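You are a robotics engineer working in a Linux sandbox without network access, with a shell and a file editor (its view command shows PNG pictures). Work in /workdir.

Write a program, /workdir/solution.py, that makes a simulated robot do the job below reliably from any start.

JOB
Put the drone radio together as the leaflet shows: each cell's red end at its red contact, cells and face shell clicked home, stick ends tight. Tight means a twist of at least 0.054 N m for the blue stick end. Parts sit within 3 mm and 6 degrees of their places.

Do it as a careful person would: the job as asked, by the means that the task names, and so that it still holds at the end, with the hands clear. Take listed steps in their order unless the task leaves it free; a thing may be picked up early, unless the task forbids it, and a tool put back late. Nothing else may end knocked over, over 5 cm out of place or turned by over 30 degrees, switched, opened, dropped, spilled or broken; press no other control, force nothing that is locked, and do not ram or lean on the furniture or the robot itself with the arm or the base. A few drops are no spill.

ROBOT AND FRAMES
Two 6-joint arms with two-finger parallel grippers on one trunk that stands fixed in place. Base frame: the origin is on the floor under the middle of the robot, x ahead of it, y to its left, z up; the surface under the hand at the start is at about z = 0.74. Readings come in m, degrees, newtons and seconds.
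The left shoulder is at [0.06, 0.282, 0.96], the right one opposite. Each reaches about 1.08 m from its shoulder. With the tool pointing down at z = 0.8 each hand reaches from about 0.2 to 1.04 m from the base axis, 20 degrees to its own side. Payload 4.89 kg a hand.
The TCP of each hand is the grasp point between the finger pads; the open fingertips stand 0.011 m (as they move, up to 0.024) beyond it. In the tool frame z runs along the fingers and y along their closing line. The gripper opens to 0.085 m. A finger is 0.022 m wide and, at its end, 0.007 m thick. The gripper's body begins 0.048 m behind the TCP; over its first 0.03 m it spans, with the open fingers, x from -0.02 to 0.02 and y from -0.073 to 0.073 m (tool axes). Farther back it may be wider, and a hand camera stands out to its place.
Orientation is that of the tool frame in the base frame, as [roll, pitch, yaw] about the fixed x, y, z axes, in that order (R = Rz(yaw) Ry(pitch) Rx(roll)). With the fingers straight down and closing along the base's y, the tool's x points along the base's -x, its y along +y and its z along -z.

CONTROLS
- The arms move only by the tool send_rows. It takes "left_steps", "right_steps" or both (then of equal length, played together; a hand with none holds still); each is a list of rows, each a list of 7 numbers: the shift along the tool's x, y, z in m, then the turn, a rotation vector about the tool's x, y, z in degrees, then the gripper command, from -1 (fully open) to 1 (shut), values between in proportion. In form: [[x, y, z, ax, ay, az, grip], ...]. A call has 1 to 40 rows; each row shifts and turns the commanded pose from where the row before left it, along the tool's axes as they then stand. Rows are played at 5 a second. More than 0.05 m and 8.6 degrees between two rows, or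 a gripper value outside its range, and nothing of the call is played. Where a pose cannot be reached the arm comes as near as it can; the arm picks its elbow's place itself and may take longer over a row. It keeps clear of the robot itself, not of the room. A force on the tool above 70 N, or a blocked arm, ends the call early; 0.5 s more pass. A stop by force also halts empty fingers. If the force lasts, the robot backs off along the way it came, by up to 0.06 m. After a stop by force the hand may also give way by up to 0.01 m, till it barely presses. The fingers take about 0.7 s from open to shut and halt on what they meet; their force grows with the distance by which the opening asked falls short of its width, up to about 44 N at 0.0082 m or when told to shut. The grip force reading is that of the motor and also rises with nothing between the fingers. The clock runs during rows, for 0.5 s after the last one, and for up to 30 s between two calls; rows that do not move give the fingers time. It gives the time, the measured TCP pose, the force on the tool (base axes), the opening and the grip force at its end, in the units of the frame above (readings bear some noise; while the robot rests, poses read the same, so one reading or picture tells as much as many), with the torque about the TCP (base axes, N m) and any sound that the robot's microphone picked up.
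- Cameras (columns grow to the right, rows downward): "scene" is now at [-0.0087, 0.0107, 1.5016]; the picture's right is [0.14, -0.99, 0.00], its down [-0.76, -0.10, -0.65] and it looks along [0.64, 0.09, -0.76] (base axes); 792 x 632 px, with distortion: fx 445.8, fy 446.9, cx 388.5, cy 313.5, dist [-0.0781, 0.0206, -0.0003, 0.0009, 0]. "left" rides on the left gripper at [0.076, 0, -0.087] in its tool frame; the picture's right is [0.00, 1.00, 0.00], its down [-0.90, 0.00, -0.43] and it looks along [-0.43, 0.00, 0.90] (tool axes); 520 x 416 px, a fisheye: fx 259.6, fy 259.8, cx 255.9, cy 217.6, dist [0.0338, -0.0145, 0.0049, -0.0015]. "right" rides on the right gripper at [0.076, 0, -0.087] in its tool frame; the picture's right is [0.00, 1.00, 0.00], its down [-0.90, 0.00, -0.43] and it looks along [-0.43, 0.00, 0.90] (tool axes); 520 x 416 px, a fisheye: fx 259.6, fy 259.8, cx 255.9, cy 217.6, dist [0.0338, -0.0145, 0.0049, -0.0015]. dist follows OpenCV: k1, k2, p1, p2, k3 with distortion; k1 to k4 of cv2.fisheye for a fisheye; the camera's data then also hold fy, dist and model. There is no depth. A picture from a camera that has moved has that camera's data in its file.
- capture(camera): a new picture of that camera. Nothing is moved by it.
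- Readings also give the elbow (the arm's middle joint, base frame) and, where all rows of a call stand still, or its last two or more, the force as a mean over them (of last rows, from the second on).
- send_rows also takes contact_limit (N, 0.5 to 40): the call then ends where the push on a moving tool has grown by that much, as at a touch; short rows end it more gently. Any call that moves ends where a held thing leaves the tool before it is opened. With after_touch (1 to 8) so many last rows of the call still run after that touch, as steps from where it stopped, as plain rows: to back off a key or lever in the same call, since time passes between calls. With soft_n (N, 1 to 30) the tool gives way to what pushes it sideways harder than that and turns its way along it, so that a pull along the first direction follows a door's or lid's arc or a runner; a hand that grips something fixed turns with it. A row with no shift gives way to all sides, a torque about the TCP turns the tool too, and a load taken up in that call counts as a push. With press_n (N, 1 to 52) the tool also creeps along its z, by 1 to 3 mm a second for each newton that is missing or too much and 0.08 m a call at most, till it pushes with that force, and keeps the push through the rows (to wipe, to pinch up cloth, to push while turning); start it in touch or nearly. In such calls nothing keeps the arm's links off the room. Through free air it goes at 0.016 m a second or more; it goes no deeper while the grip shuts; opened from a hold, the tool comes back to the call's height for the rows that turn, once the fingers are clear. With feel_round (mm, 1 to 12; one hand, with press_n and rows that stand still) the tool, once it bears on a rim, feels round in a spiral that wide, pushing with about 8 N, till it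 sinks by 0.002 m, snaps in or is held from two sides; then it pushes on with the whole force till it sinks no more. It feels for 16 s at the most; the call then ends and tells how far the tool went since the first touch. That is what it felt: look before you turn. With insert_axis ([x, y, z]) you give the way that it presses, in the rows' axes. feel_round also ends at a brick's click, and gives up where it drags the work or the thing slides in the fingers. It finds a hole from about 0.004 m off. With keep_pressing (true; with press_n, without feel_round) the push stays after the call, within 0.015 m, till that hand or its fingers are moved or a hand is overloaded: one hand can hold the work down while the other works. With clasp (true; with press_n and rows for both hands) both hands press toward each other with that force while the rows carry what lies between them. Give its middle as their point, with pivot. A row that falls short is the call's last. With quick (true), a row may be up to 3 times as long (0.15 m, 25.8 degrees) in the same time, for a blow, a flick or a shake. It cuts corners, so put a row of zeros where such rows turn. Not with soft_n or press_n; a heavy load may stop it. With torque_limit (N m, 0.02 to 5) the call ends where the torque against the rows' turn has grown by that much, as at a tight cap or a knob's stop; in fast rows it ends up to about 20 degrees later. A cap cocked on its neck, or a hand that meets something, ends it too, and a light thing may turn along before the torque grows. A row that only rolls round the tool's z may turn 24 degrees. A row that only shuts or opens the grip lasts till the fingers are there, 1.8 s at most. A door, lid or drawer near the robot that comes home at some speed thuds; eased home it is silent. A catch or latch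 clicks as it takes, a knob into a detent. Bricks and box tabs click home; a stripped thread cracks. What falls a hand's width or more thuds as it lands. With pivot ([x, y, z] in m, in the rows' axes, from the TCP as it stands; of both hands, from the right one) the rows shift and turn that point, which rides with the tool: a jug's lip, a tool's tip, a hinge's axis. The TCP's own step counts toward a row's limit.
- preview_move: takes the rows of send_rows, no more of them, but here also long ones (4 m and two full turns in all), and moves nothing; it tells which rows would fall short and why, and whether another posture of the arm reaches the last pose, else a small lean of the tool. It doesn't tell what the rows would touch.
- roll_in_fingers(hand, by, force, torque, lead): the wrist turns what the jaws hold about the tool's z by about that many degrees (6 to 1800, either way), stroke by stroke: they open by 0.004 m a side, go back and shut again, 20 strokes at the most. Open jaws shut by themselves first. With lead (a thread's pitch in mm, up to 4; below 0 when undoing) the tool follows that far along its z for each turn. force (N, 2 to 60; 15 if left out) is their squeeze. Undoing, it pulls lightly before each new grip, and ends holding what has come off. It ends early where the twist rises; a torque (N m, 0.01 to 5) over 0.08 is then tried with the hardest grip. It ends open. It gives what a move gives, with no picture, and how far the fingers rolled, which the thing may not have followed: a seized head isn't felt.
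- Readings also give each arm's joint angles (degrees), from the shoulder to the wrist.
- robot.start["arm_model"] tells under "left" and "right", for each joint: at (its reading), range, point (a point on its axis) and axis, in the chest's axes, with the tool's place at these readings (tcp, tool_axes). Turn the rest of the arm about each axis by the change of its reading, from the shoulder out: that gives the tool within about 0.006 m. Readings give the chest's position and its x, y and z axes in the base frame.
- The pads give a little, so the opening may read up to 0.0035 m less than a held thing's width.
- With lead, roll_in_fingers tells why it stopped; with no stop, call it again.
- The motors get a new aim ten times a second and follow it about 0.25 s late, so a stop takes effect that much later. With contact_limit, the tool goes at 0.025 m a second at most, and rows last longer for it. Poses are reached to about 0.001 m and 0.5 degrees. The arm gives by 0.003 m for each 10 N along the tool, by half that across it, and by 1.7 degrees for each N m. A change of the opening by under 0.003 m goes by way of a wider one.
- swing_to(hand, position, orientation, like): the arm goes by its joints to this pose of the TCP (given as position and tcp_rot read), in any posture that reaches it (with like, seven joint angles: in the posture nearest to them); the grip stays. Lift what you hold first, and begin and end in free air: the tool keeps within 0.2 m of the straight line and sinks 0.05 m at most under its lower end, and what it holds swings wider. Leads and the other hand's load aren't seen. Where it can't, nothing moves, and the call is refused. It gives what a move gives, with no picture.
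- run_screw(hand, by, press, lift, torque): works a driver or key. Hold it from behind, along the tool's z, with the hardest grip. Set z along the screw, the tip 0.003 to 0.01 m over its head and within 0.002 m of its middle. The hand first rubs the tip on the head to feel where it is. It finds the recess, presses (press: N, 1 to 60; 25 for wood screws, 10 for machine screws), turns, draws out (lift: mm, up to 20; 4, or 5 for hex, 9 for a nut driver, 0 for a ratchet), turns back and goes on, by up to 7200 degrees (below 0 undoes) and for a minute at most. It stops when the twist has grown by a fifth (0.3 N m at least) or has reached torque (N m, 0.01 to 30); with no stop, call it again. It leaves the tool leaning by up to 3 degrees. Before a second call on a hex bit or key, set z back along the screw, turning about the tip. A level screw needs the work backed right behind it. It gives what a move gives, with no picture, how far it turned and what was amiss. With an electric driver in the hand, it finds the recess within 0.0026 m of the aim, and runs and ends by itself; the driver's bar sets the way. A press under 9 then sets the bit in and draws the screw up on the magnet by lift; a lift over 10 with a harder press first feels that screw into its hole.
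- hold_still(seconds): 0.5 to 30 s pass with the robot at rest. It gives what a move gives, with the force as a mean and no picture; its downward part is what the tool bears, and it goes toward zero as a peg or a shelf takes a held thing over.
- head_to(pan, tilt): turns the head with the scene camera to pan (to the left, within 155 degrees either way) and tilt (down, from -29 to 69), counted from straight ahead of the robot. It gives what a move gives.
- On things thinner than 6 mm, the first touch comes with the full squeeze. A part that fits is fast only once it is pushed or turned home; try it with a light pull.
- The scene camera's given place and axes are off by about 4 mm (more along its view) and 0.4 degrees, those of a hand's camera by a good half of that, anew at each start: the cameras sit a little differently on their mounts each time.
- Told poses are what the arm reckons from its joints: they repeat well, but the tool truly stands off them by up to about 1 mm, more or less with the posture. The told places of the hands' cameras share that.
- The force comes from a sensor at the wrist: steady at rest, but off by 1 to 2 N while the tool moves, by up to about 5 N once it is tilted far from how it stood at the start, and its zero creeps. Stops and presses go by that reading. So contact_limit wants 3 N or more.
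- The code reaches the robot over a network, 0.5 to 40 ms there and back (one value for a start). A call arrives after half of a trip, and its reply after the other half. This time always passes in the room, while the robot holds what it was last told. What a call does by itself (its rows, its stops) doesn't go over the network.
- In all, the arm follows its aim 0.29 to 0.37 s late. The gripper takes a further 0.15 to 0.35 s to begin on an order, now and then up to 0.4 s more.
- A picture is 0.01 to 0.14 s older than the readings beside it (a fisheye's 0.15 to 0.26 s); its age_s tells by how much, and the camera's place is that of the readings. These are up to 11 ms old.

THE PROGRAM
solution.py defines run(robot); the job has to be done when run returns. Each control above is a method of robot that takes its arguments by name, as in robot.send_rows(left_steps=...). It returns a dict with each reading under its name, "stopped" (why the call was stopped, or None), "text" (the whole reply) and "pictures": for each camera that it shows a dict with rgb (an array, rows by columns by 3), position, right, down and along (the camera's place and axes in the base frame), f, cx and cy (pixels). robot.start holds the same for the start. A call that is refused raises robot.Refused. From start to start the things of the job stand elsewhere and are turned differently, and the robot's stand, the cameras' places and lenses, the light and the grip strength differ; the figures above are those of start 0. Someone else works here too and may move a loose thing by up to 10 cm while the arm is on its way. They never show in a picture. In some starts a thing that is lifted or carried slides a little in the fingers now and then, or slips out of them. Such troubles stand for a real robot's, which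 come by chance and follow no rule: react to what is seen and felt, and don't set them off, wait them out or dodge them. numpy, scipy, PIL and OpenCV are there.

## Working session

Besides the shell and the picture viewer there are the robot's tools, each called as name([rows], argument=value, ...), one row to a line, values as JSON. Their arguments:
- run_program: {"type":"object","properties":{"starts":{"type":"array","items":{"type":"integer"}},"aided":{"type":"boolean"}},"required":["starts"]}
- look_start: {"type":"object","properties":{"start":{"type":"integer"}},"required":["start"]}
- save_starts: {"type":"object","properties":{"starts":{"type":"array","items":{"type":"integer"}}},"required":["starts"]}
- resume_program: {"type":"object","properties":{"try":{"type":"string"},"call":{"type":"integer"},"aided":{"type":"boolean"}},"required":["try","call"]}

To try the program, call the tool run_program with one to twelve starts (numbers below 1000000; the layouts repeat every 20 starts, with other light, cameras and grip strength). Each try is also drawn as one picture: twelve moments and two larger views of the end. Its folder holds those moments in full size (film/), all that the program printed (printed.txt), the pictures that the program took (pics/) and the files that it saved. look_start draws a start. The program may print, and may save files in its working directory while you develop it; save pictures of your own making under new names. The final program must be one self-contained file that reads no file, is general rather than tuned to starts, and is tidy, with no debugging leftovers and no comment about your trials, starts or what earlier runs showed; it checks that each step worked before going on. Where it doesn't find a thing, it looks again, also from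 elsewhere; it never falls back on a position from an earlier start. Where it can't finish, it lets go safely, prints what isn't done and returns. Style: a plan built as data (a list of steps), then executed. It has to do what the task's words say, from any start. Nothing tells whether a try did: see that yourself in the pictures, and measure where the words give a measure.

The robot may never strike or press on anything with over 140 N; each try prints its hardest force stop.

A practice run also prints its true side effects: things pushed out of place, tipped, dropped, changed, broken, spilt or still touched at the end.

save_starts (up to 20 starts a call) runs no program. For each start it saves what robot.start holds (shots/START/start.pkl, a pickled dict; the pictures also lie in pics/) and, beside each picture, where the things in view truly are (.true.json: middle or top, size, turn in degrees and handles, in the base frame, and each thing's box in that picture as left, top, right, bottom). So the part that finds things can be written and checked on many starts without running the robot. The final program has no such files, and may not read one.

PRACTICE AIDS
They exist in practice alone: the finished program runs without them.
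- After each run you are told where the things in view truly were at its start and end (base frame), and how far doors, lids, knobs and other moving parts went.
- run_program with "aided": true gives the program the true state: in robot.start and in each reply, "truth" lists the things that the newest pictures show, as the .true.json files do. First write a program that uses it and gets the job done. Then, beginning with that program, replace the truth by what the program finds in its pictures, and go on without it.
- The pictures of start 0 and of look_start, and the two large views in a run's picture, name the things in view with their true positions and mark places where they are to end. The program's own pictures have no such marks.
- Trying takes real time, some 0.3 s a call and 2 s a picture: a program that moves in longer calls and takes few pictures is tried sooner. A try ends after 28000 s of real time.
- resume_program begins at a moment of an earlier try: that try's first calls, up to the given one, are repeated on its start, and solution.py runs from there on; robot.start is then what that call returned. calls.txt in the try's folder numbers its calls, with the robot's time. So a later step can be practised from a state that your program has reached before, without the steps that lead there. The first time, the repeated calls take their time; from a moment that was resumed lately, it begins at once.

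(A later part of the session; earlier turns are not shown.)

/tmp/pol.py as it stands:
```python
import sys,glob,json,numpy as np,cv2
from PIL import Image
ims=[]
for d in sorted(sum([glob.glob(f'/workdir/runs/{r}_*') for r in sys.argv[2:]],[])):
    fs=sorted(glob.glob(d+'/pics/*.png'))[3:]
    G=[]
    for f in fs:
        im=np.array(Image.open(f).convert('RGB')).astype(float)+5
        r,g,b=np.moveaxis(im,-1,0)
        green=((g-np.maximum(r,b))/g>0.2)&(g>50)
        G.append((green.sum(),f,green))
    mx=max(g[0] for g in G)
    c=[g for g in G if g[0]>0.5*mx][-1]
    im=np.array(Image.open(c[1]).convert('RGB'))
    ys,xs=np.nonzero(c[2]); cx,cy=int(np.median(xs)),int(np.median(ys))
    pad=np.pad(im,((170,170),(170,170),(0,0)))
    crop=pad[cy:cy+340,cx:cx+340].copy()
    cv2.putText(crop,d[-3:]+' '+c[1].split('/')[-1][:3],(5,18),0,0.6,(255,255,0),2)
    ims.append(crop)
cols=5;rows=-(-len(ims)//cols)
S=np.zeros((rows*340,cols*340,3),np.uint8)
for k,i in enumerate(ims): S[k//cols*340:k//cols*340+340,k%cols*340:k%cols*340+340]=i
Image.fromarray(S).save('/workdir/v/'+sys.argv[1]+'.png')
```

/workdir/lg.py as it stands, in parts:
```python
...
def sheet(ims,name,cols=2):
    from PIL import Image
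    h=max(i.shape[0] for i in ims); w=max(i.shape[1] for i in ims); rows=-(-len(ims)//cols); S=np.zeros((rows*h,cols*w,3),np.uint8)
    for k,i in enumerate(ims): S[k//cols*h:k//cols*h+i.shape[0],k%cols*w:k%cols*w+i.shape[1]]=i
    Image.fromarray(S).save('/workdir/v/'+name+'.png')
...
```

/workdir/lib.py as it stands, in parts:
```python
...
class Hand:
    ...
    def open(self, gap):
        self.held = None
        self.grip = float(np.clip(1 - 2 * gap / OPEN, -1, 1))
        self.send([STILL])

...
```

run_program(starts=[710,711,712,713,714,715,716,717,718,719])

```text
start 710: the program ran to its end; ended at 801 s after 317 calls; force stops 0; side effects: none; picture: runs/050_start710/film.png
truly, at the start (base frame, m): radio back shell middle [0.667, 0.069, 0.751], turned -90.0 degrees; stick gimbal middle [0.676, -0.079, 0.762], turned -18.0 degrees; stick gimbal middle [0.429, 0.095, 0.762], turned -23.0 degrees; lithium cell middle [0.543, 0.073, 0.752], turned 18.0 degrees; lithium cell middle [0.441, -0.007, 0.749], turned -75.0 degrees; radio face shell middle [0.532, 0.278, 0.757], turned -151.0 degrees; blue stick end middle [0.51, -0.124, 0.749], turned 41.0 degrees; blue stick end middle [0.664, -0.239, 0.749], turned 149.0 degrees; red plug middle [0.57, -0.272, 0.746], turned 180.0 degrees; peg block middle [0.62, -0.135, 0.747], turned -90.0 degrees; green plug middle [0.46, -0.28, 0.746], turned 180.0 degrees; blue plug middle [0.515, -0.317, 0.746], turned 180.0 degrees; yellow plug middle [0.625, -0.33, 0.746], turned 180.0 degrees; purple spacer middle [0.538, 0.511, 0.763], turned -90.0 degrees; purple spacer middle [0.588, 0.511, 0.763], turned -90.0 degrees; purple spacer middle [0.638, 0.511, 0.763], turned -90.0 degrees
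truly, at the end (base frame, m): radio back shell middle [0.668, 0.067, 0.751], turned -91.0 degrees; stick gimbal middle [0.68, 0.115, 0.766], turned -2.0 degrees; stick gimbal middle [0.679, 0.019, 0.766], turned -2.0 degrees; radio face shell middle [0.657, 0.067, 0.771], turned -91.0 degrees; blue stick end middle [0.679, 0.019, 0.79], turned 43.0 degrees; blue stick end middle [0.68, 0.115, 0.79], turned 151.0 degrees; purple spacer middle [0.538, 0.511, 0.763], turned -90.0 degrees; brass thumb nut middle [0.538, 0.559, 0.753], turned -90.0 degrees; purple spacer middle [0.588, 0.511, 0.763], turned -90.0 degrees; orange motor arm middle [0.533, 0.674, 0.757], turned -90.0 degrees; brass thumb nut middle [0.588, 0.559, 0.753], turned -90.0 degrees; blue plug middle [0.515, -0.317, 0.746], turned 180.0 degrees; green plug middle [0.46, -0.28, 0.746], turned 180.0 degrees; purple spacer middle [0.638, 0.511, 0.763], turned -90.0 degrees; silver motor arm middle [0.598, 0.674, 0.757], turned -90.0 degrees; brass thumb nut middle [0.638, 0.559, 0.753], turned -90.0 degrees
mount the right cell: the fingers met something
mount the right cell: the cell has to be taken afresh
mount the face shell: the face shell slipped out of the fingers
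The radio is together.

start 711: the program ran to its end; ended at 681 s after 250 calls; force stops 0; side effects: none; picture: runs/050_start711/film.png
truly, at the start (base frame, m): radio back shell middle [0.722, 0.121, 0.751], turned 8.0 degrees; stick gimbal middle [0.57, -0.138, 0.762], turned -85.0 degrees; stick gimbal middle [0.694, -0.16, 0.762], turned -153.0 degrees; lithium cell middle [0.535, 0.292, 0.749], turned -71.0 degrees; lithium cell middle [0.582, 0.181, 0.749], turned 86.0 degrees; radio face shell middle [0.71, 0.365, 0.757], turned 115.0 degrees; blue stick end middle [0.723, -0.007, 0.749], turned -154.0 degrees; blue stick end middle [0.792, -0.027, 0.749], turned -88.0 degrees; yellow plug middle [0.675, -0.28, 0.746], turned -180.0 degrees; red plug middle [0.62, -0.222, 0.746], turned -180.0 degrees; blue plug middle [0.565, -0.267, 0.746], turned -180.0 degrees; purple spacer middle [0.688, 0.561, 0.763], turned -90.0 degrees; purple spacer middle [0.738, 0.561, 0.763], turned -90.0 degrees; purple spacer middle [0.638, 0.561, 0.763], turned -90.0 degrees; green plug middle [0.51, -0.23, 0.746], turned -180.0 degrees; purple spacer middle [0.588, 0.561, 0.763], turned -90.0 degrees
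truly, at the end (base frame, m): radio back shell middle [0.726, 0.12, 0.751], turned 8.0 degrees; stick gimbal middle [0.677, 0.125, 0.766], turned -83.0 degrees; stick gimbal middle [0.772, 0.138, 0.766], turned -173.0 degrees; radio face shell middle [0.727, 0.11, 0.771], turned 8.0 degrees; blue stick end middle [0.772, 0.138, 0.79], turned -160.0 degrees; blue stick end middle [0.677, 0.125, 0.79], turned -91.0 degrees; purple spacer middle [0.588, 0.561, 0.763], turned -90.0 degrees; brass thumb nut middle [0.588, 0.609, 0.753], turned -90.0 degrees; purple spacer middle [0.638, 0.561, 0.763], turned -90.0 degrees; orange motor arm middle [0.583, 0.724, 0.757], turned -90.0 degrees; brass thumb nut middle [0.638, 0.609, 0.753], turned -90.0 degrees
The radio is together.

start 712: the program ran to its end; ended at 721 s after 273 calls; force stops 0; side effects: none; picture: runs/050_start712/film.png
truly, at the start (base frame, m): radio back shell middle [0.688, 0.125, 0.751], turned 72.0 degrees; stick gimbal middle [0.519, -0.011, 0.762], turned 122.0 degrees; stick gimbal middle [0.771, -0.072, 0.762], turned -138.0 degrees; lithium cell middle [0.553, 0.364, 0.749], turned -139.0 degrees; lithium cell middle [0.541, 0.115, 0.757], turned -89.0 degrees; radio face shell middle [0.707, 0.434, 0.757], turned 42.0 degrees; blue stick end middle [0.587, -0.046, 0.749], turned 122.0 degrees; blue stick end middle [0.729, -0.011, 0.749], turned -78.0 degrees; red plug middle [0.62, -0.172, 0.746], turned 180.0 degrees; cell rest middle [0.539, 0.167, 0.749], turned -89.0 degrees; blue plug middle [0.565, -0.217, 0.746], turned 180.0 degrees; yellow plug middle [0.675, -0.23, 0.746], turned 180.0 degrees; green plug middle [0.51, -0.18, 0.746], turned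 180.0 degrees; peg block middle [0.67, -0.035, 0.747], turned -90.0 degrees; purple spacer middle [0.588, 0.611, 0.763], turned -90.0 degrees; purple spacer middle [0.638, 0.611, 0.763], turned -90.0 degrees
truly, at the end (base frame, m): radio back shell middle [0.688, 0.123, 0.751], turned 72.0 degrees; stick gimbal middle [0.692, 0.172, 0.766], turned 71.0 degrees; stick gimbal middle [0.662, 0.081, 0.766], turned 160.0 degrees; radio face shell middle [0.698, 0.119, 0.771], turned 72.0 degrees; blue stick end middle [0.662, 0.081, 0.79], turned 123.0 degrees; blue stick end middle [0.692, 0.172, 0.79], turned -77.0 degrees; purple spacer middle [0.588, 0.611, 0.763], turned -90.0 degrees; brass thumb nut middle [0.588, 0.659, 0.753], turned -90.0 degrees; purple spacer middle [0.638, 0.611, 0.763], turned -90.0 degrees
mount the left cell: the cell slipped out of the fingers
The radio is together.

start 713: the program ran to its end; ended at 674 s after 249 calls; force stops 0; side effects: none; picture: runs/050_start713/film.png
truly, at the start (base frame, m): radio back shell middle [0.67, 0.183, 0.751], turned -80.0 degrees; stick gimbal middle [0.51, -0.017, 0.762], turned 2.0 degrees; stick gimbal middle [0.667, 0.025, 0.762], turned 47.0 degrees; lithium cell middle [0.502, 0.202, 0.751], turned -14.0 degrees; lithium cell middle [0.519, 0.063, 0.749], turned 178.0 degrees; radio face shell middle [0.652, 0.36, 0.757], turned -3.0 degrees; blue stick end middle [0.623, -0.122, 0.749], turned -74.0 degrees; blue stick end middle [0.779, 0.029, 0.749], turned -69.0 degrees; green plug middle [0.51, -0.18, 0.746], turned 180.0 degrees; blue plug middle [0.565, -0.217, 0.746], turned 180.0 degrees; red plug middle [0.62, -0.172, 0.746], turned 180.0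 degrees; yellow plug middle [0.675, -0.23, 0.746], turned 180.0 degrees; cell rest middle [0.533, 0.182, 0.749], turned -86.0 degrees; peg block middle [0.67, -0.035, 0.747], turned -90.0 degrees; radio leaflet middle [0.946, 0.217, 0.873], turned -101.0 degrees; purple spacer middle [0.638, 0.611, 0.763], turned -90.0 degrees
truly, at the end (base frame, m): radio back shell middle [0.67, 0.181, 0.751], turned -79.0 degrees; stick gimbal middle [0.69, 0.136, 0.766], turned 9.0 degrees; stick gimbal middle [0.672, 0.231, 0.766], turned 99.0 degrees; radio face shell middle [0.66, 0.179, 0.771], turned -79.0 degrees; blue stick end middle [0.672, 0.231, 0.79], turned -77.0 degrees; blue stick end middle [0.69, 0.136, 0.79], turned -67.0 degrees; purple spacer middle [0.588, 0.611, 0.763], turned -90.0 degrees; brass thumb nut middle [0.588, 0.659, 0.753], turned -90.0 degrees; purple spacer middle [0.638, 0.611, 0.763], turned -90.0 degrees
The radio is together.

start 714: the program ran to its end; ended at 716 s after 268 calls; force stops 0; side effects: none; picture: runs/050_start714/film.png
truly, at the start (base frame, m): radio back shell middle [0.589, 0.148, 0.751], turned -90.0 degrees; stick gimbal middle [0.433, 0.018, 0.762], turned -57.0 degrees; stick gimbal middle [0.474, 0.359, 0.762], turned -109.0 degrees; lithium cell middle [0.468, 0.242, 0.752], turned 161.0 degrees; lithium cell middle [0.367, 0.102, 0.749], turned 77.0 degrees; radio face shell middle [0.597, 0.356, 0.757], turned -96.0 degrees; blue stick end middle [0.462, -0.054, 0.749], turned -144.0 degrees; blue stick end middle [0.658, -0.014, 0.749], turned 164.0 degrees; purple spacer middle [0.488, 0.611, 0.763], turned -90.0 degrees; purple spacer middle [0.538, 0.611, 0.763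], turned -90.0 degrees; purple spacer middle [0.588, 0.611, 0.763], turned -90.0 degrees; purple spacer middle [0.638, 0.611, 0.763], turned -90.0 degrees; brass thumb nut middle [0.488, 0.659, 0.753], turned -90.0 degrees; brass thumb nut middle [0.538, 0.659, 0.753], turned -90.0 degrees; peg board middle [0.588, 0.635, 0.747], turned -90.0 degrees; brass thumb nut middle [0.588, 0.659, 0.753], turned -90.0 degrees
truly, at the end (base frame, m): radio back shell middle [0.588, 0.145, 0.751], turned -91.0 degrees; stick gimbal middle [0.599, 0.097, 0.766], turned -92.0 degrees; stick gimbal middle [0.6, 0.193, 0.766], turned -92.0 degrees; radio face shell middle [0.578, 0.145, 0.771], turned -91.0 degrees; blue stick end middle [0.6, 0.193, 0.79], turned -148.0 degrees; blue stick end middle [0.599, 0.097, 0.79], turned 168.0 degrees; purple spacer middle [0.488, 0.611, 0.763], turned -90.0 degrees; purple spacer middle [0.538, 0.611, 0.763], turned -90.0 degrees; brass thumb nut middle [0.488, 0.659, 0.753], turned -90.0 degrees; brass thumb nut middle [0.538, 0.659, 0.753], turned -90.0 degrees; purple spacer middle [0.588, 0.611, 0.763], turned -90.0 degrees; orange motor arm middle [0.483, 0.774, 0.757], turned -90.0 degrees; brass thumb nut middle [0.588, 0.659, 0.753], turned -90.0 degrees; peg board middle [0.588, 0.635, 0.747], turned -90.0 degrees; purple spacer middle [0.638, 0.611, 0.763], turned -90.0 degrees; silver motor arm middle [0.548, 0.774, 0.757], turned -90.0 degrees
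mount the left gimbal: the gimbal slipped out of the fingers
The radio is together.

start 715: the program ran to its end; ended at 736 s after 291 calls; force stops 0; side effects: none; picture: runs/050_start715/film.png
truly, at the start (base frame, m): radio back shell middle [0.578, 0.048, 0.751], turned -96.0 degrees; stick gimbal middle [0.451, -0.117, 0.762], turned -179.0 degrees; stick gimbal middle [0.472, -0.193, 0.762], turned -151.0 degrees; lithium cell middle [0.417, 0.111, 0.751], turned -137.0 degrees; lithium cell middle [0.385, -0.011, 0.749], turned -132.0 degrees; radio face shell middle [0.547, 0.318, 0.757], turned -59.0 degrees; blue stick end middle [0.537, -0.125, 0.749], turned -45.0 degrees; blue stick end middle [0.642, -0.081, 0.759], turned -37.0 degrees; red plug middle [0.52, -0.272, 0.746], turned 180.0 degrees; radio leaflet middle [0.828, 0.138, 0.873], turned -93.0 degrees; yellow plug middle [0.575, -0.33, 0.746], turned 180.0 degrees; blue plug middle [0.465, -0.317, 0.746], turned 180.0 degrees; green plug middle [0.41, -0.28, 0.746], turned 180.0 degrees; cell rest middle [0.45, 0.079, 0.749], turned -88.0 degrees; peg block middle [0.663, -0.097, 0.747], turned -104.0 degrees; purple spacer middle [0.588, 0.511, 0.763], turned -90.0 degrees
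truly, at the end (base frame, m): radio back shell middle [0.58, 0.048, 0.751], turned -97.0 degrees; stick gimbal middle [0.598, 0.094, 0.766], turned 172.0 degrees; stick gimbal middle [0.586, -0.001, 0.766], turned 172.0 degrees; radio face shell middle [0.57, 0.049, 0.771], turned -97.0 degrees; blue stick end middle [0.598, 0.094, 0.79], turned -31.0 degrees; blue stick end middle [0.586, -0.001, 0.79], turned -45.0 degrees; purple spacer middle [0.488, 0.511, 0.763], turned -90.0 degrees; brass thumb nut middle [0.488, 0.559, 0.753], turned -90.0 degrees; purple spacer middle [0.538, 0.511, 0.763], turned -90.0 degrees; brass thumb nut middle [0.538, 0.559, 0.753], turned -90.0 degrees; orange motor arm middle [0.483, 0.674, 0.757], turned -90.0 degrees; purple spacer middle [0.588, 0.511, 0.763], turned -90.0 degrees; brass thumb nut middle [0.588, 0.559, 0.753], turned -90.0 degrees; silver motor arm middle [0.548, 0.674, 0.757], turned -90.0 degrees; blue plug middle [0.465, -0.317, 0.746], turned 180.0 degrees; peg board middle [0.588, 0.535, 0.747], turned -90.0 degrees
mount the face shell: the face shell slipped out of the fingers
mount the left stick end: the fingers missed the stick end
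The radio is together.

start 716: the program ran to its end; ended at 789 s after 305 calls; force stops 0; side effects: none; picture: runs/050_start716/film.png
truly, at the start (base frame, m): radio back shell middle [0.674, 0.152, 0.751], turned 104.0 degrees; stick gimbal middle [0.464, -0.047, 0.762], turned -87.0 degrees; stick gimbal middle [0.65, -0.004, 0.762], turned -152.0 degrees; lithium cell middle [0.464, 0.16, 0.752], turned -180.0 degrees; lithium cell middle [0.55, -0.003, 0.749], turned -73.0 degrees; radio face shell middle [0.642, 0.399, 0.757], turned -65.0 degrees; blue stick end middle [0.689, -0.181, 0.749], turned 162.0 degrees; blue stick end middle [0.727, -0.048, 0.749], turned -63.0 degrees; red plug middle [0.57, -0.222, 0.746], turned 180.0 degrees; green plug middle [0.46, -0.23, 0.746], turned 180.0 degrees; peg block middle [0.62, -0.085, 0.747], turned -90.0 degrees; blue plug middle [0.515, -0.267, 0.746], turned 180.0 degrees; cell rest middle [0.482, 0.11, 0.749], turned -91.0 degrees; yellow plug middle [0.625, -0.28, 0.746], turned 180.0 degrees; radio leaflet middle [0.894, 0.182, 0.873], turned -89.0 degrees; purple spacer middle [0.588, 0.561, 0.763], turned -90.0 degrees
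truly, at the end (base frame, m): radio back shell middle [0.673, 0.152, 0.751], turned 104.0 degrees; stick gimbal middle [0.673, 0.102, 0.766], turned -78.0 degrees; stick gimbal middle [0.651, 0.196, 0.766], turned -167.0 degrees; radio face shell middle [0.683, 0.154, 0.771], turned 104.0 degrees; blue stick end middle [0.673, 0.102, 0.79], turned 166.0 degrees; blue stick end middle [0.651, 0.196, 0.79], turned -59.0 degrees; purple spacer middle [0.538, 0.561, 0.763], turned -90.0 degrees; brass thumb nut middle [0.538, 0.609, 0.753], turned -90.0 degrees; purple spacer middle [0.588, 0.561, 0.763], turned -90.0 degrees; brass thumb nut middle [0.588, 0.609, 0.753], turned -90.0 degrees; orange motor arm middle [0.533, 0.724, 0.757], turned -90.0 degrees; purple spacer middle [0.638, 0.561, 0.763], turned -90.0 degrees; brass thumb nut middle [0.638, 0.609, 0.753], turned -90.0 degrees; peg board middle [0.638, 0.585, 0.747], turned -90.0 degrees; silver motor arm middle [0.598, 0.724, 0.757], turned -90.0 degrees
mount the right cell: the fingers met something
mount the right cell: the cell has to be taken afresh
mount the left cell: the fingers missed the cell
The radio is together.

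start 717: the program ran to its end; ended at 665 s after 251 calls; force stops 0; side effects: none; picture: runs/050_start717/film.png
truly, at the start (base frame, m): radio back shell middle [0.63, 0.142, 0.751], turned -135.0 degrees; stick gimbal middle [0.746, -0.109, 0.762], turned 50.0 degrees; stick gimbal middle [0.526, -0.14, 0.762], turned 113.0 degrees; lithium cell middle [0.46, 0.281, 0.749], turned -129.0 degrees; lithium cell middle [0.472, 0.059, 0.757], turned -85.0 degrees; radio face shell middle [0.615, 0.34, 0.757], turned 4.0 degrees; blue stick end middle [0.607, -0.006, 0.749], turned 125.0 degrees; blue stick end middle [0.703, -0.018, 0.749], turned 143.0 degrees; yellow plug middle [0.625, -0.28, 0.746], turned 180.0 degrees; red plug middle [0.57, -0.222, 0.746], turned 180.0 degrees; radio leaflet middle [0.91, 0.187, 0.873], turned -96.0 degrees; blue plug middle [0.515, -0.267, 0.746], turned 180.0 degrees; peg block middle [0.62, -0.085, 0.747], turned -90.0 degrees; green plug middle [0.46, -0.23, 0.746], turned 180.0 degrees; cell rest middle [0.467, 0.111, 0.749], turned -85.0 degrees; purple spacer middle [0.688, 0.561, 0.763], turned -90.0 degrees
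truly, at the end (base frame, m): radio back shell middle [0.628, 0.14, 0.751], turned -135.0 degrees; stick gimbal middle [0.67, 0.166, 0.766], turned 44.0 degrees; stick gimbal middle [0.602, 0.098, 0.766], turned 44.0 degrees; radio face shell middle [0.621, 0.148, 0.771], turned -135.0 degrees; blue stick end middle [0.602, 0.098, 0.79], turned 129.0 degrees; blue stick end middle [0.67, 0.166, 0.79], turned 144.0 degrees; purple spacer middle [0.538, 0.561, 0.763], turned -90.0 degrees; brass thumb nut middle [0.538, 0.609, 0.753], turned -90.0 degrees; purple spacer middle [0.588, 0.561, 0.763], turned -90.0 degrees; brass thumb nut middle [0.588, 0.609, 0.753], turned -90.0 degrees; orange motor arm middle [0.533, 0.724, 0.757], turned -90.0 degrees; purple spacer middle [0.638, 0.561, 0.763], turned -90.0 degrees; brass thumb nut middle [0.638, 0.609, 0.753], turned -90.0 degrees; peg board middle [0.638, 0.585, 0.747], turned -90.0 degrees
The radio is together.

start 718: the program ran to its end; ended at 771 s after 282 calls; force stops 0; side effects: none; picture: runs/050_start718/film.png
truly, at the start (base frame, m): radio back shell middle [0.751, 0.069, 0.751], turned -91.0 degrees; stick gimbal middle [0.597, -0.121, 0.762], turned -118.0 degrees; stick gimbal middle [0.828, -0.1, 0.762], turned 6.0 degrees; lithium cell middle [0.578, 0.207, 0.749], turned 163.0 degrees; lithium cell middle [0.616, -0.016, 0.749], turned 109.0 degrees; radio face shell middle [0.684, 0.281, 0.757], turned -8.0 degrees; blue stick end middle [0.665, -0.089, 0.749], turned -134.0 degrees; blue stick end middle [0.728, -0.184, 0.749], turned 19.0 degrees; cell rest middle [0.552, 0.051, 0.749], turned -82.0 degrees; green plug middle [0.56, -0.28, 0.746],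 turned 180.0 degrees; red plug middle [0.67, -0.272, 0.746], turned 180.0 degrees; blue plug middle [0.615, -0.317, 0.746], turned 180.0 degrees; peg block middle [0.72, -0.135, 0.747], turned -90.0 degrees; yellow plug middle [0.725, -0.33, 0.746], turned 180.0 degrees; purple spacer middle [0.638, 0.511, 0.763], turned -90.0 degrees; purple spacer middle [0.688, 0.511, 0.763], turned -90.0 degrees
truly, at the end (base frame, m): radio back shell middle [0.752, 0.07, 0.751], turned -92.0 degrees; stick gimbal middle [0.761, 0.022, 0.766], turned -93.0 degrees; stick gimbal middle [0.765, 0.117, 0.766], turned -4.0 degrees; radio face shell middle [0.741, 0.07, 0.771], turned -93.0 degrees; blue stick end middle [0.761, 0.022, 0.79], turned -133.0 degrees; blue stick end middle [0.765, 0.117, 0.79], turned 38.0 degrees; purple spacer middle [0.638, 0.511, 0.763], turned -90.0 degrees; brass thumb nut middle [0.638, 0.559, 0.753], turned -90.0 degrees
mount the left gimbal: the gimbal slipped out of the fingers
The radio is together.

start 719: the program ran to its end; ended at 711 s after 272 calls; force stops 0; side effects: none; picture: runs/050_start719/film.png
truly, at the start (base frame, m): radio back shell middle [0.622, 0.12, 0.751], turned -83.0 degrees; stick gimbal middle [0.426, 0.009, 0.762], turned -49.0 degrees; stick gimbal middle [0.54, -0.149, 0.762], turned 156.0 degrees; lithium cell middle [0.449, 0.301, 0.751], turned 30.0 degrees; lithium cell middle [0.467, 0.189, 0.757], turned -64.0 degrees; radio face shell middle [0.599, 0.334, 0.757], turned -90.0 degrees; blue stick end middle [0.406, -0.097, 0.749], turned -109.0 degrees; blue stick end middle [0.709, -0.145, 0.749], turned -5.0 degrees; yellow plug middle [0.575, -0.28, 0.746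], turned 180.0 degrees; red plug middle [0.52, -0.222, 0.746], turned 180.0 degrees; blue plug middle [0.465, -0.267, 0.746], turned 180.0 degrees; peg block middle [0.57, -0.085, 0.747], turned -90.0 degrees; cell rest middle [0.444, 0.235, 0.749], turned -64.0 degrees; wiring chart middle [0.89, -0.45, 0.923], turned -90.0 degrees; green plug middle [0.41, -0.23, 0.746], turned 180.0 degrees; radio leaflet middle [0.83, 0.139, 0.873], turned -89.0 degrees
truly, at the end (base frame, m): radio back shell middle [0.623, 0.12, 0.751], turned -83.0 degrees; stick gimbal middle [0.629, 0.169, 0.766], turned -84.0 degrees; stick gimbal middle [0.64, 0.073, 0.766], turned -174.0 degrees; radio face shell middle [0.613, 0.118, 0.771], turned -83.0 degrees; blue stick end middle [0.629, 0.169, 0.79], turned -102.0 degrees; blue stick end middle [0.64, 0.073, 0.79], turned 6.0 degrees; purple spacer middle [0.488, 0.561, 0.763], turned -90.0 degrees; brass thumb nut middle [0.488, 0.609, 0.753], turned -90.0 degrees; purple spacer middle [0.538, 0.561, 0.763], turned -90.0 degrees; brass thumb nut middle [0.538, 0.609, 0.753], turned -90.0 degrees; orange motor arm middle [0.483, 0.724, 0.757], turned -90.0 degrees; purple spacer middle [0.588, 0.561, 0.763], turned -90.0 degrees; brass thumb nut middle [0.588, 0.609, 0.753], turned -90.0 degrees; peg board middle [0.588, 0.585, 0.747], turned -90.0 degrees; silver motor arm middle [0.548, 0.724, 0.757], turned -90.0 degrees; purple spacer middle [0.638, 0.561, 0.763], turned -90.0 degrees
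mount the face shell: the fingers missed the face shell
The radio is together.
```

```bash
cd /workdir; python /tmp/pol.py a 050; python - <<'E'
from lg import *
from PIL import Image
ims=[]
for d in sorted(glob.glob('runs/050_*')):
    fs=sorted(glob.glob(d+'/film/*.png')); a=[np.array(Image.open(f).convert('RGB')) for f in (fs[0],fs[-1])]
    im=np.concatenate([x[110:290,150:500] for x in a],1).copy(); cv2.putText(im,d[-3:],(2,14),0,0.5,(255,0,0),2); ims.append(im)
sheet(ims,'b',2)
E
```

```text
(no output)
```

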